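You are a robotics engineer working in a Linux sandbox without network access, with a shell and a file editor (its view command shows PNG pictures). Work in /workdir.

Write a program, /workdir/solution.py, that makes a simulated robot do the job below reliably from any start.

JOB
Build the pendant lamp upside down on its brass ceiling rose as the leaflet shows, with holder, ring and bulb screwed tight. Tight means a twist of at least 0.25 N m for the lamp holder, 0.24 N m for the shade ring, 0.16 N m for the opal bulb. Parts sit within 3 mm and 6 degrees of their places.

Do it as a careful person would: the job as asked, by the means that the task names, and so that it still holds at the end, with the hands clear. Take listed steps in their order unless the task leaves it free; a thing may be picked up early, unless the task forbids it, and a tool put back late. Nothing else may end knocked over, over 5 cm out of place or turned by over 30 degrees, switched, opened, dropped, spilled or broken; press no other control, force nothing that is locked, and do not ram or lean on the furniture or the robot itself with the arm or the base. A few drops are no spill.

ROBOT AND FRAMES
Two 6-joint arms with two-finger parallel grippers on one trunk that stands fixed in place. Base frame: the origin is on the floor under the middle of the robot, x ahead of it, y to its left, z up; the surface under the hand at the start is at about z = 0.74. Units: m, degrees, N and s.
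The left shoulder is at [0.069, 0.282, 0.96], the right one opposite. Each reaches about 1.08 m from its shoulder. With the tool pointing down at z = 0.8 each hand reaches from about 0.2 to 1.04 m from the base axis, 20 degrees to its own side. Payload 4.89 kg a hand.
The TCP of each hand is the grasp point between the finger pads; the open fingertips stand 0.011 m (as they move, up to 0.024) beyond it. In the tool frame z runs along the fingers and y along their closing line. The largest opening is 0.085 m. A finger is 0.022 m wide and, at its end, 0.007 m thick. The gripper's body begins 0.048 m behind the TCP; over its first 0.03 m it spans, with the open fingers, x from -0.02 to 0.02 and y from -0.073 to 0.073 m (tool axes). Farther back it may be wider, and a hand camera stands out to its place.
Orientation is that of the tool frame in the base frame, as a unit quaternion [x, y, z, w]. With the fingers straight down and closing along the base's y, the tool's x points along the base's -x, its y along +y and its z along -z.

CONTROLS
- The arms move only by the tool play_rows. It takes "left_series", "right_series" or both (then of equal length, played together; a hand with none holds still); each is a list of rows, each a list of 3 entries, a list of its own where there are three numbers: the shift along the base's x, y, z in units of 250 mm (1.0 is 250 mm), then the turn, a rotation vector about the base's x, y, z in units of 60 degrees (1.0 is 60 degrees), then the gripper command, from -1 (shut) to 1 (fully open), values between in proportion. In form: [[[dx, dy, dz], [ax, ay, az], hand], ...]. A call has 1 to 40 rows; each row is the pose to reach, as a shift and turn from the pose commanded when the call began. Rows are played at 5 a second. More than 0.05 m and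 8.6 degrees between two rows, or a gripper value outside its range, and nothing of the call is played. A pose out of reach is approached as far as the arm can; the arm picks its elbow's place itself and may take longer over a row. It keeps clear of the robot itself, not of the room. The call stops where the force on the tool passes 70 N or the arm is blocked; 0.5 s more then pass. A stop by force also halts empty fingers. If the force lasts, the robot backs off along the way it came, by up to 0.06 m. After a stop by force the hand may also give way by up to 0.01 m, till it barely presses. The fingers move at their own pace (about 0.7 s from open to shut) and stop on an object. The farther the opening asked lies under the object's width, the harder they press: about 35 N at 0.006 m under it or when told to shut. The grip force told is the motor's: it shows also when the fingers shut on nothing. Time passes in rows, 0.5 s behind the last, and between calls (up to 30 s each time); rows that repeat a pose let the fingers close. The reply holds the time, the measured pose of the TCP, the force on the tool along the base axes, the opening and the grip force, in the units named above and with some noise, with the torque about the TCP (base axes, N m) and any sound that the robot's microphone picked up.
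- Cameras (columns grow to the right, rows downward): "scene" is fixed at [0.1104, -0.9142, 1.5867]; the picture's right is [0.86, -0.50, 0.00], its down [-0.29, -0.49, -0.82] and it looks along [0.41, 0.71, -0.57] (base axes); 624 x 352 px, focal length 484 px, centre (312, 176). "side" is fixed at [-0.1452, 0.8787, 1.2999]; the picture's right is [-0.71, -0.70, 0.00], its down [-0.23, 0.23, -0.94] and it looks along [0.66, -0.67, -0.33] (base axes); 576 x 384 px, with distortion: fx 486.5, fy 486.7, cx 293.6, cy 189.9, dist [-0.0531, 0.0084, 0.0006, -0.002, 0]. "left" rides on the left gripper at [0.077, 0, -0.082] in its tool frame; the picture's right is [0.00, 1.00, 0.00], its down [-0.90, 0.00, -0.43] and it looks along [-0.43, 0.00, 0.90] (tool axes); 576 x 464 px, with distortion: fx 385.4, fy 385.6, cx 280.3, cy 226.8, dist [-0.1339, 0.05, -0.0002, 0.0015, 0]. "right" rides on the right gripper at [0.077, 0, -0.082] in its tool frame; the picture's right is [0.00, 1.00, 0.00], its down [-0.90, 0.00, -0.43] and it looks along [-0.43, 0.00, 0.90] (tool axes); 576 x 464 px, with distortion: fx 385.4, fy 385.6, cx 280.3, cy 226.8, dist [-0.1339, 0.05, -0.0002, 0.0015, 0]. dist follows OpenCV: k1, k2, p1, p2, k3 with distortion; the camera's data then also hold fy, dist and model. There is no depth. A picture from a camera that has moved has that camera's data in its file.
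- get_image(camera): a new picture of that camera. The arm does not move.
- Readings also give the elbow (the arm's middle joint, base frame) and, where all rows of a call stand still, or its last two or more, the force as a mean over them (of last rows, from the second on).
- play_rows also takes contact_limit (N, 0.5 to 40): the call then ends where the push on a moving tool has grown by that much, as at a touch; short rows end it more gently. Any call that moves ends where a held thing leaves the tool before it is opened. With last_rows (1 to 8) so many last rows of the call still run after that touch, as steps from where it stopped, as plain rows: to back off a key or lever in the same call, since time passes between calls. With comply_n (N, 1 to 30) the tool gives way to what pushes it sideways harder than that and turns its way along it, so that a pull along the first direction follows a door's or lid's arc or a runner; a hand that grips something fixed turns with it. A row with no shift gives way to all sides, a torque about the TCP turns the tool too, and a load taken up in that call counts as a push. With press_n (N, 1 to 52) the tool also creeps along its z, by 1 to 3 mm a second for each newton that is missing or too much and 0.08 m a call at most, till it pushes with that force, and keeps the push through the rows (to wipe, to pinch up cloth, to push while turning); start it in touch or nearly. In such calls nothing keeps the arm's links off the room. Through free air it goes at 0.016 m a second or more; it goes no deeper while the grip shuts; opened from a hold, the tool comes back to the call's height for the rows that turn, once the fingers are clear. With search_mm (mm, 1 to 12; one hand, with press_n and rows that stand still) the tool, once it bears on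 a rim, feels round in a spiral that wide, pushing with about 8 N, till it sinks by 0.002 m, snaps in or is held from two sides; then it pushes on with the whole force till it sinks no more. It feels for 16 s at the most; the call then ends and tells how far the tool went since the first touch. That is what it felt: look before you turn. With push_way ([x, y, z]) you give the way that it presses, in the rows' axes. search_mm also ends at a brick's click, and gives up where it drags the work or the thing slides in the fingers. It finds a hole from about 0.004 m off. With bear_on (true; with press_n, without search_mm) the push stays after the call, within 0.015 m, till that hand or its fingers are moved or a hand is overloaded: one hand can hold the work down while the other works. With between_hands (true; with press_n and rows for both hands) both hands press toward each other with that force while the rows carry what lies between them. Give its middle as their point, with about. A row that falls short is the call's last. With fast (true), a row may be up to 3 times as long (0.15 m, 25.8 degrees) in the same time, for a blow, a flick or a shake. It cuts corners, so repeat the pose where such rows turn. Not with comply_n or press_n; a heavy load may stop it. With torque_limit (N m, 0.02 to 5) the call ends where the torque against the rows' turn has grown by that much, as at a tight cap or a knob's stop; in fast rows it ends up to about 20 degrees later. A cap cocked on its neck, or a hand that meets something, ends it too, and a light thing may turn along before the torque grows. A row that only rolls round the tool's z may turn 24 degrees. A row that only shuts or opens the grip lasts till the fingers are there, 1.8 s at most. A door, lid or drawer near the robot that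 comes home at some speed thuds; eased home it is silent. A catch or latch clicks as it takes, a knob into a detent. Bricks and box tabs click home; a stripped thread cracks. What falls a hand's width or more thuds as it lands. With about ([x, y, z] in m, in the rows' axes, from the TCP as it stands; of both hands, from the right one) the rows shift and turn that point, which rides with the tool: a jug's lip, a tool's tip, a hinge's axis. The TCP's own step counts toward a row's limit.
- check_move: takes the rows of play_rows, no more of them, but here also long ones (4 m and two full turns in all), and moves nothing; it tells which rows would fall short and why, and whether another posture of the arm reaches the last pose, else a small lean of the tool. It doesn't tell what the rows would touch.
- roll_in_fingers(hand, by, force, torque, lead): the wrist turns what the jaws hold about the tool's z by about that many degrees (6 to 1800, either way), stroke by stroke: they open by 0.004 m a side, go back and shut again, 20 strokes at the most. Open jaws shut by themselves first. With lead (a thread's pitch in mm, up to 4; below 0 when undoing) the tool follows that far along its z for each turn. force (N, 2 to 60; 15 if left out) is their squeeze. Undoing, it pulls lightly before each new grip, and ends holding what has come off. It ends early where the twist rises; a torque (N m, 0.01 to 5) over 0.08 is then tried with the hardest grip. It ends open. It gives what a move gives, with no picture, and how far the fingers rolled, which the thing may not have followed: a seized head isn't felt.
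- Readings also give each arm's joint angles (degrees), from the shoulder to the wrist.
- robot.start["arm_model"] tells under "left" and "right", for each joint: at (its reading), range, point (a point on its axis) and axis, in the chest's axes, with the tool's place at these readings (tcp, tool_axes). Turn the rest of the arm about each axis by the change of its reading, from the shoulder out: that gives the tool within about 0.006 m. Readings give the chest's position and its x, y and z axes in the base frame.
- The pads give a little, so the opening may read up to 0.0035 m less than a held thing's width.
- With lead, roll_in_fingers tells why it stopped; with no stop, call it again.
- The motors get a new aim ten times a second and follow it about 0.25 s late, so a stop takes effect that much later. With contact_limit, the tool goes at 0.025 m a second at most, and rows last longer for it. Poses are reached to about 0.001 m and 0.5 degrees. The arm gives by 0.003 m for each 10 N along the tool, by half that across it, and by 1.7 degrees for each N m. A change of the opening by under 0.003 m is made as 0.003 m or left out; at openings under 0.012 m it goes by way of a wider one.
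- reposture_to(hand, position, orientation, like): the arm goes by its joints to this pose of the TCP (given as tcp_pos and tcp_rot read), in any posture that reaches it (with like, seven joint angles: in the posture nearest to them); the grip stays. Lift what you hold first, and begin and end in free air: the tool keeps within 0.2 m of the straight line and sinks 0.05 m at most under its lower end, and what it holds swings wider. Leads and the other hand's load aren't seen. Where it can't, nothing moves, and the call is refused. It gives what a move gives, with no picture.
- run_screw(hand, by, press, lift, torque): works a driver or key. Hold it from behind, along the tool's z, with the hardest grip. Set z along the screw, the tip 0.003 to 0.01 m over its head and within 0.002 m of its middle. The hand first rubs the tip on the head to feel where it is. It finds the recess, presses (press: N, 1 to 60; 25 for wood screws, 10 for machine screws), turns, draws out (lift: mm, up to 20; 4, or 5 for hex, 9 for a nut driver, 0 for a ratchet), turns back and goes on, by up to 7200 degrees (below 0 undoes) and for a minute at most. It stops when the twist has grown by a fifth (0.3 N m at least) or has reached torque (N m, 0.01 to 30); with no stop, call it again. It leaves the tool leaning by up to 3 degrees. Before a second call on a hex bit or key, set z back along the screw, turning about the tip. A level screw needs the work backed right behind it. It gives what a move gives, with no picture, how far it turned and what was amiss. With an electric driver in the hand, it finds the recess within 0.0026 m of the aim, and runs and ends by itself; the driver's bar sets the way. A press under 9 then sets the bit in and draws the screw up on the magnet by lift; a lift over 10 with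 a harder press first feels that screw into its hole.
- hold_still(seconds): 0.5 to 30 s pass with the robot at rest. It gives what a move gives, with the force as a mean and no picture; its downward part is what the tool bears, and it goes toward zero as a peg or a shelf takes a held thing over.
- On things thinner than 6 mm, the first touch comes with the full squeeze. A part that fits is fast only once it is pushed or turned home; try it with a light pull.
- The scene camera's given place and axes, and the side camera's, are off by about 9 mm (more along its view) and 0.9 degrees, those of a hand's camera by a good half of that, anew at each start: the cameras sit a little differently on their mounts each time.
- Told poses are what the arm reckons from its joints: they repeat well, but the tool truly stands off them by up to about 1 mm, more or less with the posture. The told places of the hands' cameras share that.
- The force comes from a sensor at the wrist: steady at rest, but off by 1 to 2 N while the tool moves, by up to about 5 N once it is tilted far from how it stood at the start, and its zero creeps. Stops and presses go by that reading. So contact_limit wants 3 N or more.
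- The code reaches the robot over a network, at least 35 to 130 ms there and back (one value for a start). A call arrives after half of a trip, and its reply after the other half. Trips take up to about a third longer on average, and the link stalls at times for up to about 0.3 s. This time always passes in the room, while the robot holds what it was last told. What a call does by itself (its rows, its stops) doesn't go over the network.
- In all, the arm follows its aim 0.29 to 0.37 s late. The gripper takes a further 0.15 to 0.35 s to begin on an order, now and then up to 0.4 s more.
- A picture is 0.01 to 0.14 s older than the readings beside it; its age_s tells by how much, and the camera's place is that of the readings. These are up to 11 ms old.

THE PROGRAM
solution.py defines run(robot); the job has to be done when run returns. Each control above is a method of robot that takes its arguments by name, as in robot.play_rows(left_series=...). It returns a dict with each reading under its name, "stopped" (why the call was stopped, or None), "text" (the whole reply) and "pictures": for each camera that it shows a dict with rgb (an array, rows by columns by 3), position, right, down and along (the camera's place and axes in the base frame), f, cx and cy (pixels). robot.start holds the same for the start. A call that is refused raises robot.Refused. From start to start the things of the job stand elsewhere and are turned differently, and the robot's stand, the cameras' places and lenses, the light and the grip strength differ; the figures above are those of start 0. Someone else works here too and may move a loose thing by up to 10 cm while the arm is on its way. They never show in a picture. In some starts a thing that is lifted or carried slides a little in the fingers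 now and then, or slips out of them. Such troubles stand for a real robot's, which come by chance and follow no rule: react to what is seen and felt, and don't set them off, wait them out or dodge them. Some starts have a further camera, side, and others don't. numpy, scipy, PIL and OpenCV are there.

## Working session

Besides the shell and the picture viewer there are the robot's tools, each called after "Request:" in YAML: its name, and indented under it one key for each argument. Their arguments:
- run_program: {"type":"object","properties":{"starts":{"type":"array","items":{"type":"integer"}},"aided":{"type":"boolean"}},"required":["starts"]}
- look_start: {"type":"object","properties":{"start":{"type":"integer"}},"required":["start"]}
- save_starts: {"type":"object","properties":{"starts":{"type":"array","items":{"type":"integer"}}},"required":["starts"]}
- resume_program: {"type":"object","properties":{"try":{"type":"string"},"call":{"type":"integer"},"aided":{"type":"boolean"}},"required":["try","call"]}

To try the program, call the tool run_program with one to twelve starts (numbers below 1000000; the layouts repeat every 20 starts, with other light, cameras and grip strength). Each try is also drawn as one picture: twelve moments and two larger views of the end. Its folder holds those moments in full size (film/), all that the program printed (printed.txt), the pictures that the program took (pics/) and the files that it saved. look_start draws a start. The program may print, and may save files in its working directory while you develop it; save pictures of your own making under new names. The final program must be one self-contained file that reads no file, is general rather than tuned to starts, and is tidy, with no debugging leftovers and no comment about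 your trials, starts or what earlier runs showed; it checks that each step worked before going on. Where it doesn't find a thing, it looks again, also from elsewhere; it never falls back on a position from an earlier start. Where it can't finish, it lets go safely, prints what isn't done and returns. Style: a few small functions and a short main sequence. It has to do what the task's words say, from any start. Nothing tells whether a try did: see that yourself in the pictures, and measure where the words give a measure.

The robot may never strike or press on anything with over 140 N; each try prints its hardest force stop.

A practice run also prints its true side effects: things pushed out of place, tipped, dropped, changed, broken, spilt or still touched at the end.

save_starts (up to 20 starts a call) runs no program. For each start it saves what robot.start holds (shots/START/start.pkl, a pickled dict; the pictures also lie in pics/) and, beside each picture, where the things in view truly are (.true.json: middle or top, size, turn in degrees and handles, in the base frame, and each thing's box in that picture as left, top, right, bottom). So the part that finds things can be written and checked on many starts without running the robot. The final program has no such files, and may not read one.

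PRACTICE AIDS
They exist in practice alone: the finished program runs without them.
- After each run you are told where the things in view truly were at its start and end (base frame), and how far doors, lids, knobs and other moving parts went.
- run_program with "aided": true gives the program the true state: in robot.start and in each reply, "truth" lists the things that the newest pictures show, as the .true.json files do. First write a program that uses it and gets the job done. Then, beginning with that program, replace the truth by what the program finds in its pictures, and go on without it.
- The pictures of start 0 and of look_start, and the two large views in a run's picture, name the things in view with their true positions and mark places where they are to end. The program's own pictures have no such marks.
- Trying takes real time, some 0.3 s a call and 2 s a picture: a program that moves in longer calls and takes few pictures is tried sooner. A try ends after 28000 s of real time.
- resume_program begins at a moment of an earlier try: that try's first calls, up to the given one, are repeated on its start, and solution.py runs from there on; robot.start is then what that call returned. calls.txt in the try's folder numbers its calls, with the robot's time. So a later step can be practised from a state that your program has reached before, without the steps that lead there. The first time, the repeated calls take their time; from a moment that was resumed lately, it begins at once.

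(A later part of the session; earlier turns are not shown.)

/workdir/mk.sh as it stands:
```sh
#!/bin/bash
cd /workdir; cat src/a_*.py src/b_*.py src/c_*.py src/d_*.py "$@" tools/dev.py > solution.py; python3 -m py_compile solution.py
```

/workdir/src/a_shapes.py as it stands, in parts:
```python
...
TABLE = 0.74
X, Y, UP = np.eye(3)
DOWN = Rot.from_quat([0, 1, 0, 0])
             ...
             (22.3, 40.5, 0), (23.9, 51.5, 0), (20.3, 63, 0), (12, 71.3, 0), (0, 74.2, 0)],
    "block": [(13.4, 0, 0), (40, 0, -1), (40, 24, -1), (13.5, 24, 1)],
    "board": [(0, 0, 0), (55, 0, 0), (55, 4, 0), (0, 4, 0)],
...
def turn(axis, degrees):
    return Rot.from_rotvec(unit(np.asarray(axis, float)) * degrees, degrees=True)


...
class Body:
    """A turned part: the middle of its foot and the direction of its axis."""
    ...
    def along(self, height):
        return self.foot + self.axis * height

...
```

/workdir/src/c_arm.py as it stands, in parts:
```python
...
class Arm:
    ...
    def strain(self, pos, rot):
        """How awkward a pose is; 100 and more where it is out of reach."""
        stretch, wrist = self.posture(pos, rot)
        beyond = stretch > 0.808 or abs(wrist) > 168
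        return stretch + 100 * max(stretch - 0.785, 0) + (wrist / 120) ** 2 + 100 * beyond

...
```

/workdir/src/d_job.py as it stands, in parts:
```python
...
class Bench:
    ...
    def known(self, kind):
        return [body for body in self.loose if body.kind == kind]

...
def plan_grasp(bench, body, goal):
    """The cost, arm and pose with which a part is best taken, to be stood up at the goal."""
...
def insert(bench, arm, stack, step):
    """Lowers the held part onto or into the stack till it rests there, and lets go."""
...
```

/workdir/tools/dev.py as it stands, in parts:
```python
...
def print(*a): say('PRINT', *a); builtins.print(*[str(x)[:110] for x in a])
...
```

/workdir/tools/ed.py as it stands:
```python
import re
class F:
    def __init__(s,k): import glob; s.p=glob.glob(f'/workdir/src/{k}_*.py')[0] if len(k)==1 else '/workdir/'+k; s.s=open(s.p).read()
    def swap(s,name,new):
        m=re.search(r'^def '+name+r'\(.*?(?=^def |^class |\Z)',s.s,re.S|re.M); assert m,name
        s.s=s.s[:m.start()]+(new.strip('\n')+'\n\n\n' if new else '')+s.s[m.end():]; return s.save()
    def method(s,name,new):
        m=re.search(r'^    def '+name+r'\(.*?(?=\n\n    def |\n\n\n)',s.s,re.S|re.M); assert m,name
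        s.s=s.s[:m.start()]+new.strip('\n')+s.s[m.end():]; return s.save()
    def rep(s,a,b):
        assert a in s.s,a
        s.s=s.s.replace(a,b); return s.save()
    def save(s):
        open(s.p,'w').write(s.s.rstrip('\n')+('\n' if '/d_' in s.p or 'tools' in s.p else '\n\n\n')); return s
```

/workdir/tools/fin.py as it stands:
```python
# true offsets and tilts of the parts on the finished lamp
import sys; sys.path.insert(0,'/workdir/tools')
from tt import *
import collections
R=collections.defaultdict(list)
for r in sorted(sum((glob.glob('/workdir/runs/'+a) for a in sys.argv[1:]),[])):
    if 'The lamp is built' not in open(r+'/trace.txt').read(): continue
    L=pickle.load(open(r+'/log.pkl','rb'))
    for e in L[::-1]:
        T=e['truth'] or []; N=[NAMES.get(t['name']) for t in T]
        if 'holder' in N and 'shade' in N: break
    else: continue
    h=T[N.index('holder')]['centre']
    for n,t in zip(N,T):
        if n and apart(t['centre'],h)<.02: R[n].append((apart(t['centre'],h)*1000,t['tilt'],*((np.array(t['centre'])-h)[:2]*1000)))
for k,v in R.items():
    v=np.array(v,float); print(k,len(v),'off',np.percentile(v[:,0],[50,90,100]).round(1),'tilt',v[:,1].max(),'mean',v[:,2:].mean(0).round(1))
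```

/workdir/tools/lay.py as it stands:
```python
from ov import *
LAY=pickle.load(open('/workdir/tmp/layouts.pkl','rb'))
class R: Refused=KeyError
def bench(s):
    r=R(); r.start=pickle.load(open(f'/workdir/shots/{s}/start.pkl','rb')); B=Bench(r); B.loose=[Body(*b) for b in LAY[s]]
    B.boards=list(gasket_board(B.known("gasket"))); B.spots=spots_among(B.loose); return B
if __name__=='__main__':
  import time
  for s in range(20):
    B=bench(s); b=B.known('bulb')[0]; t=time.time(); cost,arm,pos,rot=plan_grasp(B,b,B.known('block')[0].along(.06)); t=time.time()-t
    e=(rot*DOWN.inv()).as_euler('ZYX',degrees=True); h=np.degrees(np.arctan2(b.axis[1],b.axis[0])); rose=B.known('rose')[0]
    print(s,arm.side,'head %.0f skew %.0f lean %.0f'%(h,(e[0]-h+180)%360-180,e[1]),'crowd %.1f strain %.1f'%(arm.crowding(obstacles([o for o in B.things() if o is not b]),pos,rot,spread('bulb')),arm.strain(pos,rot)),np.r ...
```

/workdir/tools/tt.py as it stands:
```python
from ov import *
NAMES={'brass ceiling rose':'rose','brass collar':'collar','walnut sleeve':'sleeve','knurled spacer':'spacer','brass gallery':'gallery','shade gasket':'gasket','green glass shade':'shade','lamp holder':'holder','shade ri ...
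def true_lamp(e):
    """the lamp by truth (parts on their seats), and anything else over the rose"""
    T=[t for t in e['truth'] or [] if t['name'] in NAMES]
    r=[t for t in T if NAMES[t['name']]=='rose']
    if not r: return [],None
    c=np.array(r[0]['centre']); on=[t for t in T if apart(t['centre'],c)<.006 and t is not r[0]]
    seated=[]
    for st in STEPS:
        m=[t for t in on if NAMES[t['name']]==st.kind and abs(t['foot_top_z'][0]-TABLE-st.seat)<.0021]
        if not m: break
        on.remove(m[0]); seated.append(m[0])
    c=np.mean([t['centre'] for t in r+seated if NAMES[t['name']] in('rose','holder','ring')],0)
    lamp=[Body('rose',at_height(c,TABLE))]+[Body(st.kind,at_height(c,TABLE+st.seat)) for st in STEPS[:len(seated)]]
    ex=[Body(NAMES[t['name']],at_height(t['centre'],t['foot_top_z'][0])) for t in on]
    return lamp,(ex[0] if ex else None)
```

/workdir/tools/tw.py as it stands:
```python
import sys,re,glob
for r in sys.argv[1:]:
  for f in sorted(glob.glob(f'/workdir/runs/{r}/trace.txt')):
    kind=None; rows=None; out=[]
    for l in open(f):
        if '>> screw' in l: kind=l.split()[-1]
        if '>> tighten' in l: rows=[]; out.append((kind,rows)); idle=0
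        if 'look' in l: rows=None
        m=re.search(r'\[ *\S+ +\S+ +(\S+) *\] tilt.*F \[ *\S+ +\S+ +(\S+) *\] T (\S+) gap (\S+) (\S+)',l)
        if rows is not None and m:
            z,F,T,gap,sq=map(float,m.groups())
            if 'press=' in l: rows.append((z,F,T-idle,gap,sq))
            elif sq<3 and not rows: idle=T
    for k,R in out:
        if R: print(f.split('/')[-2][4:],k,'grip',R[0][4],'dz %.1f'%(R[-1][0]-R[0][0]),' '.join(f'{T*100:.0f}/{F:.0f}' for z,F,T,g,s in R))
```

Request:
resume_program:
  try: "038_start102"
  call: 375
  aided: true

```text
start 102: the program ran to its end; ended at 737 s after 32 calls; force stops 0; side effects: none; picture: runs/042_start102/film.png
truly, at the start (base frame, m): brass ceiling rose middle [0.674, -0.086, 0.789], turned 144.0 degrees; brass collar middle [0.61, 0.134, 0.748], turned -145.0 degrees; walnut sleeve middle [0.76, 0.263, 0.757], turned -13.0 degrees; knurled spacer middle [0.711, 0.205, 0.747], turned 9.0 degrees; brass gallery middle [0.769, 0.402, 0.75], turned -70.0 degrees; shade gasket middle [0.884, 0.228, 0.757], turned -88.0 degrees; shade gasket middle [0.887, 0.136, 0.757], turned -88.0 degrees; green glass shade middle [0.834, -0.35, 0.764], turned 135.0 degrees; lamp holder middle [0.767, 0.07, 0.768], turned 41.0 degrees; shade ring middle [0.865, 0.019, 0.747], turned -170.0 degrees; opal bulb middle [0.835, -0.104, 0.761], turned -4.0 degrees; bulb holder middle [0.665, -0.26, 0.752], turned -90.0 degrees
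truly, at the end (base frame, m): brass ceiling rose middle [0.674, -0.087, 0.789], turned 124.0 degrees; brass collar middle [0.674, -0.087, 0.77], turned 171.0 degrees; walnut sleeve middle [0.674, -0.087, 0.795], turned -43.0 degrees; brass gallery middle [0.674, -0.088, 0.836], turned -135.0 degrees; shade gasket middle [0.884, 0.228, 0.757], turned -88.0 degrees; shade gasket middle [0.676, -0.087, 0.856], turned -125.0 degrees; green glass shade middle [0.834, -0.35, 0.764], turned 135.0 degrees; lamp holder middle [0.674, -0.087, 0.857], turned 7.0 degrees; shade ring middle [0.865, 0.019, 0.747], turned -170.0 degrees; opal bulb middle [0.663, -0.26, 0.78], turned 135.0 degrees; bulb holder middle [0.663, -0.259, 0.752], turned -90.0 degrees; gasket holder middle [0.885, 0.182, 0.747], turned -88.0 degrees; pendant leaflet middle [1.082, 0.043, 0.873], turned -86.0 degrees
the gasket isn't on its seat
seated
```

Request:
resume_program:
  try: "038_start102"
  call: 343
  aided: true

```text
start 102: the program ran to its end; ended at 640 s after 15 calls; force stops 0; side effects: none; picture: runs/043_start102/film.png
truly, at the start (base frame, m): brass ceiling rose middle [0.674, -0.086, 0.789], turned 144.0 degrees; brass collar middle [0.61, 0.134, 0.748], turned -145.0 degrees; walnut sleeve middle [0.76, 0.263, 0.757], turned -13.0 degrees; knurled spacer middle [0.711, 0.205, 0.747], turned 9.0 degrees; brass gallery middle [0.769, 0.402, 0.75], turned -70.0 degrees; shade gasket middle [0.884, 0.228, 0.757], turned -88.0 degrees; shade gasket middle [0.887, 0.136, 0.757], turned -88.0 degrees; green glass shade middle [0.834, -0.35, 0.764], turned 135.0 degrees; lamp holder middle [0.767, 0.07, 0.768], turned 41.0 degrees; shade ring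 middle [0.865, 0.019, 0.747], turned -170.0 degrees; opal bulb middle [0.835, -0.104, 0.761], turned -4.0 degrees; bulb holder middle [0.665, -0.26, 0.752], turned -90.0 degrees
truly, at the end (base frame, m): brass ceiling rose middle [0.672, -0.09, 0.789], turned 124.0 degrees; brass collar middle [0.672, -0.09, 0.77], turned 171.0 degrees; walnut sleeve middle [0.672, -0.09, 0.795], turned -43.0 degrees; knurled spacer middle [0.672, -0.09, 0.819], turned -20.0 degrees; brass gallery middle [0.672, -0.091, 0.836], turned -134.0 degrees; shade gasket middle [0.884, 0.228, 0.757], turned -88.0 degrees; shade gasket middle [0.673, -0.089, 0.856], turned -121.0 degrees; green glass shade middle [0.834, -0.35, 0.764], turned 135.0 degrees; lamp holder middle [0.672, -0.09, 0.857], turned 7.0 degrees; shade ring middle [0.865, 0.019, 0.747], turned -170.0 degrees; opal bulb middle [0.663, -0.26, 0.78], turned 135.0 degrees; bulb holder middle [0.663, -0.259, 0.752], turned -90.0 degrees; gasket holder middle [0.885, 0.182, 0.747], turned -88.0 degrees; pendant leaflet middle [1.082, 0.043, 0.873], turned -86.0 degrees
seated
```

```bash
cd /workdir; cut -c1-150 runs/042_start102/trace.txt | grep -v look | sed -n 5,60p; cut -c1-150 runs/043_start102/trace.txt | grep -v look; python3 tools/fin.py '02[167]*' '03[3-7]*'
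```

```text
685     play 3  r [674.4 -87.3 919.6] tilt 0.3 F [ 0.  -0.6  0.1] T -0.01 gap 60.4 0.1 w 0.2  
685   follow True <rose [673.3 -87.4   0. ] s0.00>
685   measure <gasket [667.3 -93.  138. ] ax [-0.43 -0.64  0.64] s0.66> 0.95
685 >> unhook right gasket
690     play 5  r [674.1 -87.3 934.4] tilt 0.3 F [-0.2 -0.8  0.1] T -0.02 gap 60.4 0.0 w 0.2  
692     play 6  r [664.1 -98.4 935.1] tilt 40.0 F [2.  0.1 0.7] T 0.1 gap 72.4 0.2 w 42.3  
695     play 7 conta=8 r [664.5 -98.4 885.4] tilt 40.0 F [2.  0.1 1.4] T 0.1 gap 72.4 0.1 w 42.3  
697     play 8  r [664.5 -98.5 885.3] tilt 40.0 F [ 2.3 -0.2  1.4] T 0.13 gap 54.5 15.3 w 42.3  
698     play 9  r [664.5 -98.5 885.4] tilt 40.0 F [ 2.4 -0.1  0.9] T 0.13 gap 54.5 15.9 w 42.3  
700     play 10  r [674.6 -86.2 895.8] tilt 10.0 F [ 0.  -1.1 -0.4] T -0.02 gap 53.2 13.5 w 36.4  
702     play 11  r [674.7 -86.3 895.6] tilt 10.0 F [ 0.5 -1.1 -0.3] T -0.03 gap 70.4 0.0 w 36.4  
702     play 12  r [674.6 -86.3 919.5] tilt 10.0 F [ 0.2 -1.1 -1. ] T -0.02 gap 70.4 0.0 w 36.5  
704     play 13  r [672.8 -87.5 920. ] tilt 0.1 F [ 0.7 -1.  -0.2] T -0.02 gap 60.4 0.0 w -0.1  
704   follow True <rose [673.7 -87.    0. ] s0.00>
704   measure <gasket [673.5 -86.8 136.4] ax [-0.12 -0.24  0.96] s0.83> 0.97
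704 PRINT the gasket isn't on its seat
704 >> free_hands
709     play 15  l [ 480.3  480.2 1079.5] tilt 0.3 F [-0.7 -0.1 -0.8] T 0.03 gap 85.3 0.0 w -26.5  
710     play 16  r [672.7 -87.5 920. ] tilt 0.2 F [ 0.6 -0.7  0. ] T -0.02 gap 72.4 0.0 w 0.1  
710 >> fit_part gasket
712     play 17  r [674.2 -86.9 920. ] tilt 0.2 F [ 0.4 -1.   0. ] T -0.01 gap 60.4 0.0 w 0.1  
712   follow True <rose [673.8 -87.    0. ] s0.00>
712   measure <gasket [673.7 -86.9 136.4] ax [-0.12 -0.24  0.96] s0.84> 0.97
716     play 19  r [674.2 -86.9 920. ] tilt 0.2 F [ 0.6 -1.2  0.2] T -0.02 gap 60.4 0.0 w 0.1  
716   follow True <rose [673.8 -87.1   0. ] s0.00>
716   measure <gasket [673.7 -86.9 136.4] ax [-0.12 -0.24  0.96] s0.86> 0.97
716 >> press_home right gasket
721     play 21  r [674.1 -87.  929.9] tilt 0.1 F [ 0.8 -1.1 -0.2] T -0.03 gap 60.4 0.0 w 0.1  
723     play 22  r [674.6 -86.9 929.8] tilt 0.3 F [ 0.3 -1.2 -0.1] T -0.01 gap 43.6 0.0 w -44.1  
724     play 23  r [674.6 -86.9 929.9] tilt 0.3 F [ 0.  -1.2  0.1] T -0.01 gap 43.6 0.2 w -44.0  
725     play 24  r [673.7 -86.5 930. ] tilt 0.3 F [ 0.3 -1.   0.3] T -0.01 gap 43.6 0.1 w -44.0  
726     play 25  r [674.1 -87.7 929.9] tilt 0.3 F [ 0.1 -0.9  0. ] T -0.02 gap 43.6 0.0 w -43.9  
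727     play 26  r [673.5 -86.4 929.9] tilt 0.3 F [ 0.1 -1.1  0.4] T -0.01 gap 43.6 0.0 w -44.0  
732     play 27 conta=12 r [673.6 -86.8 880. ] tilt 0.3 F [-0.3 -1.1  0.6] T 0.0 gap 43.6 0.1 w -44.0  
733     play 28 conta=12 r [673.7 -86.8 880. ] tilt 0.3 F [ 0.1 -1.   0.2] T -0.01 gap 43.6 0.0 w -44.0  
734     play 29 conta=12 r [673.7 -86.8 880. ] tilt 0.3 F [ 0.3 -1.1  0.6] T -0.01 gap 43.6 0.0 w -44.0  
735     play 30  r [673.5 -86.8 919.7] tilt 0.3 F [ 0.3 -1.3 -0.2] T -0.03 gap 43.6 0.0 w -44.0  
737     play 31  r [674.6 -87.2 920.1] tilt 0.4 F [ 0.4 -0.8  0.3] T -0.03 gap 60.4 0.0 w -0.0  
737   follow True <rose [673.8 -87.2   0. ] s0.00>
737   measure <gasket [674.4 -87.1 115. ] s0.90> 1.0
737 PRINT seated
737 cpu 20
0 >> insert left gasket
623     play 1  l [ 660.7 -109.2  923.4] tilt 0.5 F [-0.5  0.3  0.2] T 0.03 gap 10.0 28.0 w 2.0  
623   hold <gasket [672.5 -89.  163.5] ax [-0.01 -0.02  1.  ] s0.83> 1
623   follow True <rose [671.7 -90.1   0. ] s0.00>
624     play 3  l [ 660.5 -110.1  910.2] tilt 0.5 F [-0.5 -0.5 -0.1] T 0.04 gap 10.0 28.3 w 1.7  
625     play 4  l [ 660.6 -110.1  910.4] tilt 0.5 F [-0.3 -0.4 -0.1] T 0.04 gap 10.0 27.9 w 1.7  
626     play 5  l [ 659.5 -109.9  910.6] tilt 0.5 F [-0.6 -0.3  0.6] T 0.03 gap 10.0 27.3 w 1.7  
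627     play 6  l [ 659.5 -109.9  910.5] tilt 0.5 F [-0.6 -0.6  0. ] T 0.02 gap 10.0 28.2 w 1.7  
628     play 7 conta=4 l [ 660.2 -110.2  909.4] tilt 0.5 F [-1.2 -0.2  1. ] T 0.03 gap 10.0 28.3 w 1.7 stop 2 (left): the force on the tool changed by
629     play 8  l [ 660.2 -110.2  909.4] tilt 0.5 F [-1.  -0.3  0.4] T 0.03 gap 15.6 0.0 w 1.7  
629 >> fit_part gasket
630     play 9  l [ 660.2 -110.1  934.7] tilt 0.5 F [-0.4 -0.7 -0.4] T 0.02 gap 15.6 0.2 w 1.7  
634     play 10  l [ 479.   481.  1080.2] tilt 0.2 F [-0.7 -0.5 -0.3] T 0.02 gap 85.3 0.0 w -26.9  
637     play 11  r [671.5 -89.8 935. ] tilt 0.2 F [-0.4 -1.2  0.4] T -0.01 gap 60.4 0.0 w -0.1  
639     play 12 conta=8 r [671.3 -90.1 919.8] tilt 0.3 F [-0.1 -0.9  0.7] T 0.01 gap 60.4 0.1 w -0.1  
639   follow True <rose [671.6 -90.1   0. ] s0.00>
639   measure <gasket [672.  -89.8 114.5] s0.87> 0.99
640     play 14  r [671.2 -90.2 920. ] tilt 0.3 F [ 0.  -0.9  0.6] T 0.01 gap 60.4 0.0 w -0.1  
640   follow True <rose [671.6 -90.2   0. ] s0.00>
640   measure <gasket [671.9 -89.9 114.6] s0.89> 0.99
640 PRINT seated
640 cpu 1
rose 29 off [0. 0. 0.] tilt 0.0 mean [0. 0.]
collar 29 off [0. 1. 1.] tilt 0.0 mean [0.1 0.1]
sleeve 29 off [1. 1. 1.] tilt 0.0 mean [0.1 0.3]
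spacer 29 off [1.  1.1 1.4] tilt 180.0 mean [0.  0.3]
gallery 29 off [0.  1.4 1.4] tilt 0.0 mean [0.1 0.3]
gasket 58 off [1.  1.4 2.2] tilt 180.0 mean [0.1 0.3]
shade 29 off [1.4 2.  2.2] tilt 0.0 mean [-0.6  0.7]
holder 29 off [0. 0. 0.] tilt 0.0 mean [0. 0.]
ring 29 off [0. 0. 1.] tilt 180.0 mean [ 0. -0.]
bulb 29 off [0. 0. 0.] tilt 0.0 mean [0. 0.]
```

```bash
cd /workdir && python3 - <<'EOF'
import sys; sys.path.insert(0,'tools')
from ed import F
d=F('d')
old='''    rot = min((turn(hinge, lean) * turn(UP, gasket.heading + side) * DOWN for lean in (10, 25, 40) for side in (0, 180)),
              key=lambda rot: arm.strain(gasket.middle, rot) + arm.strain(gasket.middle, level * rot))
'''
if old in d.s: d.rep(old,'''    ways = [turn(hinge, lean) * turn(UP, gasket.heading + side) * DOWN for lean in (10, 25, 40) for side in (0, 180)]
    rot = min(ways, key=lambda rot: arm.strain(gasket.middle, rot) + arm.strain(gasket.middle, level * rot))
''')
EOF
awk 'length>120{print FILENAME":"FNR}' src/*.py; rm -rf old/src10; cp -r src old/src10; ./mk.sh; df -h /workdir | tail -1
```

```text
/dev/vda        252G  8.0G   74G  10% /
```

Request:
run_program:
  starts: [110,111,112,113,114,115,116,117,118,119]
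  aided: true

```text
start 110: the program ran to its end; ended at 1065 s after 643 calls; force stops 0; side effects: none; picture: runs/044_start110/film.png
truly, at the start (base frame, m): brass ceiling rose middle [0.686, 0.088, 0.789], turned 104.0 degrees; brass collar middle [0.506, -0.005, 0.748], turned 53.0 degrees; walnut sleeve middle [0.552, 0.063, 0.757], turned -143.0 degrees; knurled spacer middle [0.611, 0.202, 0.747], turned -107.0 degrees; brass gallery middle [0.656, 0.308, 0.75], turned -65.0 degrees; shade gasket middle [0.761, 0.401, 0.757], turned -91.0 degrees; shade gasket middle [0.758, 0.309, 0.757], turned -91.0 degrees; green glass shade middle [0.746, -0.083, 0.764], turned -86.0 degrees; lamp holder middle [0.522, 0.363, 0.768], turned -7.0 degrees; shade ring middle [0.546, 0.275, 0.747], turned 107.0 degrees; opal bulb middle [0.593, -0.065, 0.76], turned -155.0 degrees; bulb holder middle [0.565, -0.16, 0.752], turned -90.0 degrees; gasket holder middle [0.76, 0.355, 0.747], turned -91.0 degrees
truly, at the end (base frame, m): brass ceiling rose middle [0.676, 0.087, 0.789], turned 10.0 degrees; brass collar middle [0.676, 0.087, 0.77], turned -2.0 degrees; walnut sleeve middle [0.676, 0.086, 0.795], turned 133.0 degrees; knurled spacer middle [0.676, 0.087, 0.819], turned 153.0 degrees; brass gallery middle [0.676, 0.087, 0.836], turned -180.0 degrees; shade gasket middle [0.675, 0.087, 0.864], turned 176.0 degrees; shade gasket middle [0.675, 0.087, 0.856], turned 179.0 degrees; green glass shade middle [0.675, 0.087, 0.882], turned -137.0 degrees; lamp holder middle [0.676, 0.087, 0.857], turned -154.0 degrees; shade ring middle [0.676, 0.087, 0.873], turned 8.0 degrees; opal bulb middle [0.676, 0.087, 0.904], turned 143.0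 degrees
The lamp is built.

start 111: the program ran to its end; ended at 1351 s after 837 calls; force stops 0; side effects: none; picture: runs/044_start111/film.png
truly, at the start (base frame, m): brass ceiling rose middle [0.709, -0.004, 0.789], turned 0.0 degrees; brass collar middle [0.911, 0.048, 0.748], turned 126.0 degrees; walnut sleeve middle [0.974, 0.143, 0.757], turned 148.0 degrees; knurled spacer middle [0.728, 0.257, 0.747], turned 78.0 degrees; brass gallery middle [0.593, 0.062, 0.75], turned -72.0 degrees; shade gasket middle [0.853, 0.231, 0.757], turned -90.0 degrees; shade gasket middle [0.854, 0.139, 0.757], turned -90.0 degrees; green glass shade middle [0.858, -0.379, 0.764], turned 10.0 degrees; lamp holder middle [0.629, 0.244, 0.768], turned 101.0 degrees; shade ring middle [0.87, -0.047, 0.747], turned -94.0 degrees; opal bulb middle [0.735, -0.114, 0.761], turned 175.0 degrees; bulb holder middle [0.665, -0.31, 0.752], turned -90.0 degrees; gasket holder middle [0.854, 0.185, 0.747], turned -90.0 degrees
truly, at the end (base frame, m): brass ceiling rose middle [0.705, 0.004, 0.789], turned -172.0 degrees; brass collar middle [0.705, 0.004, 0.77], turned -60.0 degrees; walnut sleeve middle [0.705, 0.005, 0.795], turned -37.0 degrees; knurled spacer middle [0.706, 0.004, 0.819], turned -117.0 degrees; brass gallery middle [0.705, 0.005, 0.836], turned 109.0 degrees; shade gasket middle [0.705, 0.004, 0.864], turned 70.0 degrees; shade gasket middle [0.705, 0.003, 0.856], turned 74.0 degrees; green glass shade middle [0.706, 0.005, 0.882], turned -142.0 degrees; lamp holder middle [0.705, 0.004, 0.857], turned -113.0 degrees; shade ring middle [0.705, 0.004, 0.873], turned 72.0 degrees; opal bulb middle [0.705, 0.004, 0.904], turned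 -166.0 degrees; bulb holder middle [0.663, -0.311, 0.752], turned -90.0 degrees
The lamp is built.

start 112: the program ran to its end; ended at 1209 s after 692 calls; force stops 0; side effects: none; picture: runs/044_start112/film.png
truly, at the start (base frame, m): brass ceiling rose middle [0.812, -0.08, 0.789], turned -115.0 degrees; brass collar middle [0.551, 0.163, 0.748], turned -62.0 degrees; walnut sleeve middle [0.634, 0.024, 0.757], turned -57.0 degrees; knurled spacer middle [0.579, 0.224, 0.747], turned 92.0 degrees; brass gallery middle [0.642, -0.1, 0.75], turned 143.0 degrees; shade gasket middle [0.83, 0.207, 0.757], turned -112.0 degrees; shade gasket middle [0.796, 0.122, 0.757], turned -112.0 degrees; green glass shade middle [0.845, -0.362, 0.764], turned 62.0 degrees; lamp holder middle [0.547, -0.084, 0.768], turned 87.0 degrees; shade ring middle [0.662, 0.108, 0.747], turned 128.0 degrees; opal bulb middle [0.566, -0.215, 0.76], turned -93.0 degrees; bulb holder middle [0.615, -0.31, 0.752], turned -90.0 degrees; gasket holder middle [0.813, 0.165, 0.747], turned -112.0 degrees
truly, at the end (base frame, m): brass ceiling rose middle [0.767, -0.048, 0.789], turned 144.0 degrees; brass collar middle [0.768, -0.048, 0.77], turned -167.0 degrees; walnut sleeve middle [0.767, -0.048, 0.795], turned 173.0 degrees; knurled spacer middle [0.768, -0.047, 0.819], turned 11.0 degrees; brass gallery middle [0.767, -0.048, 0.836], turned 46.0 degrees; shade gasket middle [0.768, -0.048, 0.864], turned 150.0 degrees; shade gasket middle [0.767, -0.047, 0.856], turned 138.0 degrees; green glass shade middle [0.766, -0.047, 0.882], turned -23.0 degrees; lamp holder middle [0.767, -0.048, 0.857], turned -25.0 degrees; shade ring middle [0.767,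 -0.048, 0.873], turned 12.0 degrees; opal bulb middle [0.767, -0.048, 0.904], turned 165.0 degrees; bulb holder middle [0.614, -0.311, 0.752], turned -90.0 degrees
The lamp is built.

start 113: the program ran to its end; ended at 989 s after 593 calls; force stops 0; side effects: none; picture: runs/044_start113/film.png
truly, at the start (base frame, m): brass ceiling rose middle [0.748, -0.024, 0.789], turned 123.0 degrees; brass collar middle [0.757, 0.093, 0.748], turned 95.0 degrees; walnut sleeve middle [0.611, 0.251, 0.757], turned -146.0 degrees; knurled spacer middle [0.641, 0.114, 0.747], turned 176.0 degrees; brass gallery middle [0.716, 0.35, 0.75], turned -87.0 degrees; shade gasket middle [0.914, 0.222, 0.757], turned -82.0 degrees; shade gasket middle [0.926, 0.131, 0.757], turned -82.0 degrees; green glass shade middle [0.85, -0.302, 0.764], turned -10.0 degrees; lamp holder middle [0.723, 0.255, 0.768], turned -80.0 degrees; shade ring middle [0.618, -0.09, 0.747], turned 1.0 degrees; opal bulb middle [0.628, -0.188, 0.761], turned -136.0 degrees; bulb holder middle [0.665, -0.31, 0.752], turned -90.0 degrees
truly, at the end (base frame, m): brass ceiling rose middle [0.743, -0.019, 0.789], turned 77.0 degrees; brass collar middle [0.742, -0.019, 0.77], turned 55.0 degrees; walnut sleeve middle [0.742, -0.019, 0.795], turned 137.0 degrees; knurled spacer middle [0.742, -0.019, 0.819], turned 125.0 degrees; brass gallery middle [0.742, -0.02, 0.836], turned -124.0 degrees; shade gasket middle [0.742, -0.02, 0.864], turned -161.0 degrees; shade gasket middle [0.743, -0.02, 0.856], turned -159.0 degrees; green glass shade middle [0.742, -0.019, 0.882], turned -30.0 degrees; lamp holder middle [0.743, -0.019, 0.857], turned -164.0 degrees; shade ring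 middle [0.743, -0.019, 0.873], turned -89.0 degrees; opal bulb middle [0.743, -0.019, 0.904], turned -161.0 degrees; bulb holder middle [0.665, -0.311, 0.752], turned -90.0 degrees
The lamp is built.

start 114: the program ran to its end; ended at 1200 s after 699 calls; force stops 0; side effects: none; picture: runs/044_start114/film.png
truly, at the start (base frame, m): brass ceiling rose middle [0.8, -0.007, 0.789], turned 2.0 degrees; brass collar middle [0.598, 0.125, 0.748], turned 112.0 degrees; walnut sleeve middle [0.605, -0.174, 0.757], turned -152.0 degrees; knurled spacer middle [0.65, 0.23, 0.747], turned -61.0 degrees; brass gallery middle [0.581, 0.23, 0.75], turned 108.0 degrees; shade gasket middle [0.835, 0.205, 0.757], turned -110.0 degrees; shade gasket middle [0.805, 0.118, 0.757], turned -110.0 degrees; green glass shade middle [0.826, -0.268, 0.764], turned 92.0 degrees; lamp holder middle [0.691, 0.082, 0.768], turned -117.0 degrees; shade ring middle [0.684, -0.152, 0.747], turned 108.0 degrees; opal bulb middle [0.684, -0.034, 0.761], turned 72.0 degrees; bulb holder middle [0.615, -0.31, 0.752], turned -90.0 degrees
truly, at the end (base frame, m): brass ceiling rose middle [0.788, -0.011, 0.789], turned -103.0 degrees; brass collar middle [0.788, -0.012, 0.77], turned 0.0 degrees; walnut sleeve middle [0.788, -0.011, 0.795], turned 96.0 degrees; knurled spacer middle [0.788, -0.011, 0.819], turned 164.0 degrees; brass gallery middle [0.788, -0.011, 0.836], turned -20.0 degrees; shade gasket middle [0.789, -0.011, 0.864], turned 131.0 degrees; shade gasket middle [0.788, -0.011, 0.856], turned 116.0 degrees; green glass shade middle [0.788, -0.009, 0.882], turned -11.0 degrees; lamp holder middle [0.788, -0.011, 0.857], turned 109.0 degrees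; shade ring middle [0.788, -0.011, 0.873], turned -8.0 degrees; opal bulb middle [0.788, -0.011, 0.904], turned 140.0 degrees; bulb holder middle [0.615, -0.31, 0.752], turned -90.0 degrees
Trouble: the left hand met something on its way down.
Trouble: the left arm stopped in row 4 (left hand): the held thing left the tool; the commanded pose is now th
The lamp is built.

start 115: the program ran to its end; ended at 1407 s after 775 calls; force stops 0; side effects: none; picture: runs/044_start115/film.png
truly, at the start (base frame, m): brass ceiling rose middle [0.736, -0.03, 0.789], turned 107.0 degrees; brass collar middle [0.853, 0.086, 0.748], turned 46.0 degrees; walnut sleeve middle [0.603, 0.333, 0.757], turned 94.0 degrees; knurled spacer middle [0.588, 0.064, 0.747], turned -135.0 degrees; brass gallery middle [0.632, 0.264, 0.75], turned 165.0 degrees; shade gasket middle [0.838, 0.263, 0.757], turned -115.0 degrees; shade gasket middle [0.8, 0.179, 0.757], turned -115.0 degrees; green glass shade middle [0.793, -0.249, 0.764], turned -7.0 degrees; lamp holder middle [0.549, 0.169, 0.768], turned 5.0 degrees; shade ring middle [0.865, -0.082, 0.747], turned 17.0 degrees; opal bulb middle [0.624, -0.165, 0.761], turned -46.0 degrees; gasket holder middle [0.819, 0.221, 0.747], turned -115.0 degrees; bulb holder middle [0.615, -0.26, 0.752], turned -90.0 degrees
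truly, at the end (base frame, m): brass ceiling rose middle [0.707, 0.01, 0.789], turned 15.0 degrees; brass collar middle [0.707, 0.01, 0.77], turned -34.0 degrees; walnut sleeve middle [0.707, 0.01, 0.795], turned -14.0 degrees; knurled spacer middle [0.707, 0.01, 0.819], turned 165.0 degrees; brass gallery middle [0.707, 0.011, 0.836], turned 52.0 degrees; shade gasket middle [0.707, 0.011, 0.864], turned 35.0 degrees; shade gasket middle [0.706, 0.01, 0.856], turned 171.0 degrees; green glass shade middle [0.706, 0.011, 0.882], turned -54.0 degrees; lamp holder middle [0.707, 0.01, 0.857], turned -112.0 degrees; shade ring middle [0.707, 0.01, 0.873], turned -110.0 degrees; opal bulb middle [0.707, 0.01, 0.904], turned 112.0 degrees; bulb holder middle [0.614, -0.26, 0.752], turned -90.0 degrees
Trouble: the right arm stopped in row 8 (right hand): the held thing left the tool; the commanded pose is now 
Trouble: the left arm stopped in row 8 (left hand): the held thing left the tool; the commanded pose is now th
The lamp is built.

start 116: the program ran to its end; ended at 1129 s after 670 calls; force stops 0; side effects: none; picture: runs/044_start116/film.png
truly, at the start (base frame, m): brass ceiling rose middle [0.688, 0.103, 0.789], turned 98.0 degrees; brass collar middle [0.65, 0.202, 0.748], turned 174.0 degrees; walnut sleeve middle [0.595, 0.353, 0.757], turned -63.0 degrees; knurled spacer middle [0.703, 0.208, 0.747], turned 162.0 degrees; brass gallery middle [0.513, 0.364, 0.75], turned 37.0 degrees; shade gasket middle [0.809, 0.373, 0.757], turned -93.0 degrees; shade gasket middle [0.804, 0.281, 0.757], turned -93.0 degrees; green glass shade middle [0.737, -0.15, 0.764], turned -139.0 degrees; lamp holder middle [0.529, 0.214, 0.768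], turned 148.0 degrees; shade ring middle [0.539, 0.051, 0.747], turned -7.0 degrees; opal bulb middle [0.571, -0.08, 0.761], turned -128.0 degrees; bulb holder middle [0.565, -0.16, 0.752], turned -90.0 degrees
truly, at the end (base frame, m): brass ceiling rose middle [0.687, 0.101, 0.789], turned 57.0 degrees; brass collar middle [0.687, 0.101, 0.77], turned 128.0 degrees; walnut sleeve middle [0.686, 0.101, 0.795], turned -108.0 degrees; knurled spacer middle [0.686, 0.101, 0.819], turned 105.0 degrees; brass gallery middle [0.687, 0.102, 0.836], turned -41.0 degrees; shade gasket middle [0.686, 0.101, 0.864], turned -131.0 degrees; shade gasket middle [0.687, 0.102, 0.856], turned -129.0 degrees; green glass shade middle [0.687, 0.101, 0.882], turned -144.0 degrees; lamp holder middle [0.687, 0.101, 0.857], turned 83.0 degrees; shade ring middle [0.687, 0.101, 0.873], turned -2.0 degrees; opal bulb middle [0.687, 0.101, 0.904], turned -153.0 degrees
Trouble: the fingers didn't get hold of the ring.
The lamp is built.

start 117: the program ran to its end; ended at 1190 s after 659 calls; force stops 0; side effects: none; picture: runs/044_start117/film.png
truly, at the start (base frame, m): brass ceiling rose middle [0.694, -0.057, 0.789], turned -68.0 degrees; brass collar middle [0.68, 0.136, 0.748], turned 150.0 degrees; walnut sleeve middle [0.615, 0.089, 0.757], turned 3.0 degrees; knurled spacer middle [0.549, -0.015, 0.747], turned -49.0 degrees; brass gallery middle [0.805, 0.259, 0.75], turned 132.0 degrees; shade gasket middle [0.846, 0.14, 0.757], turned -97.0 degrees; shade gasket middle [0.834, 0.048, 0.757], turned -97.0 degrees; green glass shade middle [0.803, -0.417, 0.764], turned 93.0 degrees; lamp holder middle [0.609, 0.217, 0.768], turned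 34.0 degrees; shade ring middle [0.618, -0.219, 0.747], turned -144.0 degrees; opal bulb middle [0.766, -0.249, 0.761], turned -155.0 degrees; bulb holder middle [0.615, -0.36, 0.752], turned -90.0 degrees; gasket holder middle [0.84, 0.094, 0.747], turned -97.0 degrees
truly, at the end (base frame, m): brass ceiling rose middle [0.691, -0.067, 0.789], turned -116.0 degrees; brass collar middle [0.692, -0.067, 0.77], turned 97.0 degrees; walnut sleeve middle [0.692, -0.067, 0.795], turned -60.0 degrees; knurled spacer middle [0.691, -0.068, 0.819], turned -117.0 degrees; brass gallery middle [0.692, -0.067, 0.836], turned 56.0 degrees; shade gasket middle [0.692, -0.067, 0.864], turned -165.0 degrees; shade gasket middle [0.692, -0.066, 0.856], turned 83.0 degrees; green glass shade middle [0.691, -0.068, 0.882], turned 76.0 degrees; lamp holder middle [0.691, -0.067, 0.857], turned -63.0 degrees; shade ring middle [0.691, -0.067, 0.873], turned -177.0 degrees; opal bulb middle [0.691, -0.067, 0.904], turned -175.0 degrees; bulb holder middle [0.614, -0.36, 0.752], turned -90.0 degrees
Trouble: the left arm stopped in row 6 (left hand): the held thing left the tool; the commanded pose is now th
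Trouble: the left arm stopped in row 9 (left hand): the held thing left the tool; the commanded pose is now th
The lamp is built.

start 118: the program ran to its end; ended at 1598 s after 873 calls; force stops 0; side effects: none; picture: runs/044_start118/film.png
truly, at the start (base frame, m): brass ceiling rose middle [0.844, -0.083, 0.789], turned -42.0 degrees; brass collar middle [0.677, -0.173, 0.748], turned -130.0 degrees; walnut sleeve middle [0.83, 0.133, 0.757], turned 56.0 degrees; knurled spacer middle [0.758, 0.201, 0.747], turned -138.0 degrees; brass gallery middle [0.705, -0.076, 0.75], turned 64.0 degrees; shade gasket middle [0.934, 0.158, 0.757], turned -93.0 degrees; shade gasket middle [0.929, 0.067, 0.757], turned -93.0 degrees; green glass shade middle [0.875, -0.337, 0.764], turned 11.0 degrees; lamp holder middle [0.793, 0.059, 0.768], turned 28.0 degrees; shade ring middle [0.611, -0.088, 0.747], turned 135.0 degrees; opal bulb middle [0.687, -0.518, 0.761], turned -176.0 degrees; bulb holder middle [0.665, -0.36, 0.752], turned -90.0 degrees
truly, at the end (base frame, m): brass ceiling rose middle [0.786, -0.046, 0.789], turned -79.0 degrees; brass collar middle [0.786, -0.045, 0.77], turned 165.0 degrees; walnut sleeve middle [0.786, -0.046, 0.795], turned -45.0 degrees; knurled spacer middle [0.786, -0.046, 0.819], turned -179.0 degrees; brass gallery middle [0.786, -0.046, 0.836], turned 31.0 degrees; shade gasket middle [0.786, -0.045, 0.864], turned 78.0 degrees; shade gasket middle [0.787, -0.046, 0.856], turned -155.0 degrees; green glass shade middle [0.786, -0.047, 0.882], turned -15.0 degrees; lamp holder middle [0.786, -0.046, 0.857], turned -37.0 degrees; shade ring middle [0.786, -0.046, 0.873], turned 96.0 degrees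; opal bulb middle [0.786, -0.046, 0.904], turned -14.0 degrees; bulb holder middle [0.661, -0.36, 0.752], turned -90.0 degrees
Trouble: the right arm stopped in row 6 (right hand): the held thing left the tool; the commanded pose is now 
Trouble: the fingers met something on their way to the bulb.
Trouble: the fingers met something on their way to the bulb.
Trouble: the fingers met something on their way to the bulb.
Trouble: the fingers met something on their way to the bulb.
Trouble: the left arm stopped in row 5 (left hand): the held thing left the tool; the commanded pose is now th
Trouble: the gasket has turned in the fingers.
Trouble: the fingers met something on their way to the bulb.
Trouble: the fingers met something on their way to the bulb.
The lamp is built.

start 119: the program ran to its end; ended at 1069 s after 631 calls; force stops 0; side effects: none; picture: runs/044_start119/film.png
truly, at the start (base frame, m): brass ceiling rose middle [0.734, -0.111, 0.789], turned -157.0 degrees; brass collar middle [0.555, 0.126, 0.748], turned 108.0 degrees; walnut sleeve middle [0.559, 0.056, 0.757], turned 97.0 degrees; knurled spacer middle [0.723, 0.28, 0.747], turned -63.0 degrees; brass gallery middle [0.644, 0.113, 0.75], turned -70.0 degrees; shade gasket middle [0.801, 0.157, 0.757], turned -104.0 degrees; shade gasket middle [0.779, 0.068, 0.757], turned -104.0 degrees; green glass shade middle [0.814, -0.308, 0.764], turned -6.0 degrees; lamp holder middle [0.521, 0.337, 0.768], turned 179.0 degrees; shade ring middle [0.544, -0.202, 0.747], turned 94.0 degrees; opal bulb middle [0.628, -0.406, 0.761], turned 117.0 degrees; bulb holder middle [0.565, -0.31, 0.752], turned -90.0 degrees
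truly, at the end (base frame, m): brass ceiling rose middle [0.743, -0.098, 0.789], turned 159.0 degrees; brass collar middle [0.743, -0.098, 0.77], turned 74.0 degrees; walnut sleeve middle [0.743, -0.098, 0.795], turned 22.0 degrees; knurled spacer middle [0.743, -0.097, 0.819], turned -134.0 degrees; brass gallery middle [0.743, -0.097, 0.836], turned -131.0 degrees; shade gasket middle [0.743, -0.098, 0.864], turned -169.0 degrees; shade gasket middle [0.742, -0.097, 0.856], turned -114.0 degrees; green glass shade middle [0.744, -0.098, 0.882], turned -26.0 degrees; lamp holder middle [0.743, -0.098, 0.857], turned 81.0 degrees; shade ring middle [0.743, -0.098, 0.873], turned 76.0 degrees; opal bulb middle [0.743, -0.098, 0.904], turned 168.0 degrees; bulb holder middle [0.566, -0.31, 0.752], turned -90.0 degrees
The lamp is built.
```

```bash
cd /workdir; grep -v "look\|play [0-9]*  " runs/044_start118/trace.txt | grep -B4 -A0 "way to the bulb\|right arm stopped" | grep -v "conta=8\|^--" | cut -c1-150 | head -36; grep -A3 "plan <bulb" runs/044_start118/trace.txt | grep plan | tail -6 | cut -c1-150; python3 tools/tw.py '044*' | cut -c1-150 | awk 'NF>16'; grep -B4 -A1 "met something" runs/044_start114/trace.txt | cut -c1-150
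```

```text
76   plan <bulb [ 671.  -549.2   12.8] ax [0.44 0.87 0.22] s0.89> right cost 1.3 [63. 40.  0.] [ 0.6  63.67]
83   recognise <bulb [ 670.8 -548.9   12.8] ax [0.44 0.87 0.22] s0.92> 0.96
91     play 48 conta=4 r [ 696.  -499.1  771.1] tilt 40.0 F [1.6 0.  1.6] T -0.06 gap 59.5 0.2 w 63.5  
96 PRINT Trouble: the right arm stopped in row 6 (right hand): the held thing left the tool; the commanded pose is now the measured one.
126   plan <bulb [ 757.9 -360.8   12.8] ax [-0.58 -0.78  0.22] s0.93> right cost 10.5 [-115.   30.    0.] [  0.51 -94.22]
137   recognise <bulb [ 757.6 -360.8   12.8] ax [-0.58 -0.78  0.22] s0.93> 0.96
142     play 77 conta=4 r [ 726.2 -404.9  785.4] tilt 29.8 F [-1.4  0.6  1.6] T -0.15 gap 60.5 0.1 w -94.0 stop 16 (right): the force on the tool chan
142 PRINT Trouble: the fingers met something on their way to the bulb.
158   plan <bulb [ 757.7 -360.9   12.8] ax [-0.58 -0.78  0.22] s0.92> right cost 12.3 [-115.   30.    0.] [  0.51 -94.19]
169   recognise <bulb [ 758.1 -361.    12.8] ax [-0.58 -0.78  0.22] s0.92> 0.97
176     play 99 conta=4 r [ 726.4 -405.1  785.4] tilt 30.0 F [-1.5  0.5  1.6] T -0.12 gap 60.9 0.7 w -94.1 stop 14 (right): the force on the tool chan
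176 PRINT Trouble: the fingers met something on their way to the bulb.
190   plan <bulb [ 758.  -361.    12.8] ax [-0.58 -0.78  0.22] s0.95> right cost 12.5 [-91.  40.  -0.] [  0.57 -61.6 ]
198   recognise <bulb [ 757.9 -360.7   12.8] ax [-0.58 -0.78  0.22] s0.95> 0.97
203     play 114 conta=4 r [ 727.6 -406.   783.1] tilt 40.1 F [-1.   0.   0.6] T -0.13 gap 59.5 0.0 w -61.3 stop 16 (right): the force on the tool cha
203 PRINT Trouble: the fingers met something on their way to the bulb.
218   plan <bulb [ 758.  -360.6   12.8] ax [-0.58 -0.78  0.22] s0.77> right cost 12.9 [-91.  20.   0.] [  0.56 -72.47]
225   recognise <bulb [ 757.9 -360.5   12.8] ax [-0.58 -0.78  0.22] s0.91> 0.96
233     play 134 conta=4 r [ 727.5 -403.6  782.4] tilt 19.8 F [-0.7 -0.4  1.5] T -0.04 gap 59.8 0.1 w -72.5 stop 16 (right): the force on the tool cha
233 PRINT Trouble: the fingers met something on their way to the bulb.
1231   plan <bulb [ 757.8 -360.5   12.8] ax [-0.58 -0.78  0.22] s0.93> right cost 10.1 [-115.   30.    0.] [  0.51 -94.25]
1245   recognise <bulb [ 758.2 -361.    12.8] ax [-0.59 -0.78  0.22] s0.90> 0.97
1253     play 691 conta=4 r [ 726.1 -405.2  785.4] tilt 29.9 F [-0.5  1.3  1.6] T -0.09 gap 59.8 0.3 w -93.8 stop 16 (right): the force on the tool ch
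1253 PRINT Trouble: the fingers met something on their way to the bulb.
1287   plan <bulb [ 758.2 -360.7   12.8] ax [-0.59 -0.78  0.22] s0.94> right cost 12.8 [-91.  40.  -0.] [  0.57 -61.82]
1298   recognise <bulb [ 758.  -360.7   12.8] ax [-0.59 -0.78  0.22] s0.92> 0.97
1306     play 716 conta=4 r [ 728.5 -405.8  782.8] tilt 40.0 F [-0.4  0.8  1.1] T -0.05 gap 59.8 0.1 w -61.6 stop 16 (right): the force on the tool ch
1306 PRINT Trouble: the fingers met something on their way to the bulb.
1266   plan <bulb [ 758.2 -361.    12.8] ax [-0.59 -0.78  0.22] s0.90> right cost 12.6 [-91.  40.   0.] [  0.57 -61.74]
1287   plan <bulb [ 758.2 -360.7   12.8] ax [-0.59 -0.78  0.22] s0.94> right cost 12.8 [-91.  40.  -0.] [  0.57 -61.82]
1319   plan <bulb [ 758.  -360.7   12.8] ax [-0.59 -0.78  0.22] s0.92> right cost 13.5 [-91.  20.  -0.] [  0.56 -72.9 ]
1340   plan <bulb [ 757.8 -360.1   12.8] ax [-0.59 -0.78  0.22] s0.91> right cost 11.7 [-163.   30.    0.] [   0.44 -150.88]
1395   plan <bulb [ 664.9 -358.7    4. ] s0.00> right cost 1.0 [0. 0. 0.] [0.5  6.86]
1399   plan <bulb [ 661.2 -359.9    4. ] s0.78> right cost 1.3 [0. 0. 0.] [0.5  7.01]
start111 holder grip 19.6 dz -1.8 17/12 20/9 24/10 20/11 28/11 24/10 24/11 18/11 27/9 25/9 23/10 30/9 35/10 39/12
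start111 ring grip 20.2 dz -1.4 20/11 25/9 22/7 26/11 23/9 25/9 24/8 25/8 16/7 18/8 8/7 1/7 16/7 26/10 28/10 24/8 31/10 24/10 27/10 31/11 23/10 29/11 
start111 ring grip 19.3 dz -1.7 32/10 29/10 33/10 26/10 19/10 32/11 28/10 25/9 22/8 23/8 14/8 6/8 1/7 26/7 26/9 32/10 31/7 27/8 18/7 32/11 25/9 26/10 
start112 ring grip 30.6 dz -1.5 22/10 27/8 27/10 29/11 21/9 14/10 -5/11 13/10 28/10 31/9 30/11 33/12 36/13 37/13
start114 ring grip 27.2 dz -0.6 9/11 14/10 8/6 6/10 19/11 23/12 26/13 32/14 34/15 41/16 28/10 27/9 26/9 28/10 37/12
start115 ring grip 26.6 dz -1.5 17/8 20/8 26/10 28/10 28/11 20/11 14/12 4/11 24/11 28/9 31/11 37/12 38/11
363 >> insert left holder
365     play 216  l [690.2  81.6 918.9] tilt 0.6 F [ 0.6  0.6 -0.6] T -0.01 gap 37.6 28.1 w 2.1  
367     play 217  l [798.  -32.1 919.1] tilt 0.7 F [ 0.4  0.6 -0.8] T 0.0 gap 37.6 27.8 w 2.6  
368     play 218 conta=8 l [797.7 -31.9 913.2] tilt 0.8 F [ 0.8  0.4 -0.1] T 0.01 gap 26.4 1.4 w 2.6 stop 1 (left): the held thing left the tool; the 
368 PRINT Trouble: the left hand met something on its way down.
368 >> free_hands
```

```bash
cd /workdir && python3 tools/tw.py '044*111'; python3 tools/tw.py '044*' | awk '{printf "%s:%s:%s:%s ", substr($1,6),substr($2,1,1),$4,$NF} NR%3==0{print ""}'; cat > tmp/p1.py <<'EOF'
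import sys; sys.path.insert(0,'/workdir/tools')
from lay import *
B=bench(18); B.loose=[b for b in B.loose if b.kind!='bulb']; b=Body('bulb',[.758,-.361,TABLE+.0128],[-.58,-.78,.22]); B.loose.append(b)
for i in range(3):
    cost,arm,pos,rot=plan_grasp(B,b,B.known('block')[0].along(.06)); B.tried.append(rot); print(round(cost,1),(rot*DOWN.inv()).as_euler('ZYX',degrees=True).round())
o=[]
for s in range(20):
    B=bench(s); cost,arm,pos,rot=plan_grasp(B,B.known('bulb')[0],B.known('block')[0].along(.06)); o.append('%.1f:%.0f/%.0f'%(cost,*(rot*DOWN.inv()).as_euler('ZYX',degrees=True)[:2]))
print(*o)
EOF
python3 tmp/p1.py; sed -i 's/(40, 24, -1), (13.5, 24, 1)\]/*((r, 24, -1) for r in (40, 34, 28, 21)), (13.5, 24, 1)]/' src/a_shapes.py; grep -n '"block": \[' src/a_shapes.py; python3 tmp/p1.py
```

```text
start111 holder grip 19.6 dz -1.8 17/12 20/9 24/10 20/11 28/11 24/10 24/11 18/11 27/9 25/9 23/10 30/9 35/10 39/12
start111 ring grip 20.2 dz -1.4 20/11 25/9 22/7 26/11 23/9 25/9 24/8 25/8 16/7 18/8 8/7 1/7 16/7 26/10 28/10 24/8 31/10 24/10 27/10 31/11 23/10 29/11 21/8 21/8 17/8 7/8 5/9 26/10 28/9 29/10
start111 ring grip 19.3 dz -1.7 32/10 29/10 33/10 26/10 19/10 32/11 28/10 25/9 22/8 23/8 14/8 6/8 1/7 26/7 26/9 32/10 31/7 27/8 18/7 32/11 25/9 26/10 22/9 25/7 13/7 5/9 2/8 21/8 29/10 25/10
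start111 ring grip 19.7 dz -0.2 34/10 26/7 34/10
start111 bulb grip 18.5 dz -0.2 18/6 21/8 27/10
110:h:41.2:38/16 110:r:40.9:38/12 110:b:20.6:32/10 
111:h:19.6:39/12 111:r:20.2:29/10 111:r:19.3:25/10 
111:r:19.7:34/10 111:b:18.5:27/10 112:h:30.8:40/14 
112:r:30.6:37/13 112:b:17.7:28/12 113:h:37.1:39/14 
113:r:37.5:37/14 113:b:18.2:28/10 114:h:27.7:44/15 
114:r:27.2:37/12 114:b:18.0:29/11 115:h:27.0:39/14 
115:r:26.6:38/11 115:b:16.2:27/8 116:h:45.5:43/16 
116:r:44.2:36/16 116:b:17.3:28/10 117:h:27.4:38/13 
117:r:27.7:39/12 117:b:18.3:28/11 118:h:22.7:41/14 
118:r:21.2:37/14 118:b:17.7:27/12 119:h:39.5:43/16 
119:r:39.6:42/15 119:b:17.2:26/8 10.6 [-115.   30.    0.]
12.1 [-91.  40.  -0.]
12.6 [-115.   30.    0.]
1.0:88/40 1.2:37/40 6.9:170/40 1.4:-103/40 1.4:-60/40 1.0:-62/40 1.8:7/40 1.3:28/40 7.0:-153/40 3.8:-96/40 1.5:77/40 2.6:3/30 1.8:140/40 1.1:57/40 1.7:-103/40 2.8:-174/40 1.3:116/40 2.4:38/30 1.3:62/40 1.0:2/40
36:    "block": [(13.4, 0, 0), (40, 0, -1), *((r, 24, -1) for r in (40, 34, 28, 21)), (13.5, 24, 1)],
13.6 [-163.   30.    0.]
15.6 [-163.   30.    0.]
15.9 [-163.   10.    0.]
1.0:88/40 1.2:37/40 6.9:170/40 1.4:-103/40 1.4:-60/40 1.0:-62/40 1.8:7/40 1.3:28/40 7.0:-153/40 3.9:-96/40 1.5:77/40 2.6:3/30 1.8:140/40 1.1:57/40 1.7:-103/40 2.8:-174/40 1.3:116/40 2.4:38/30 1.3:62/40 1.0:2/40
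```

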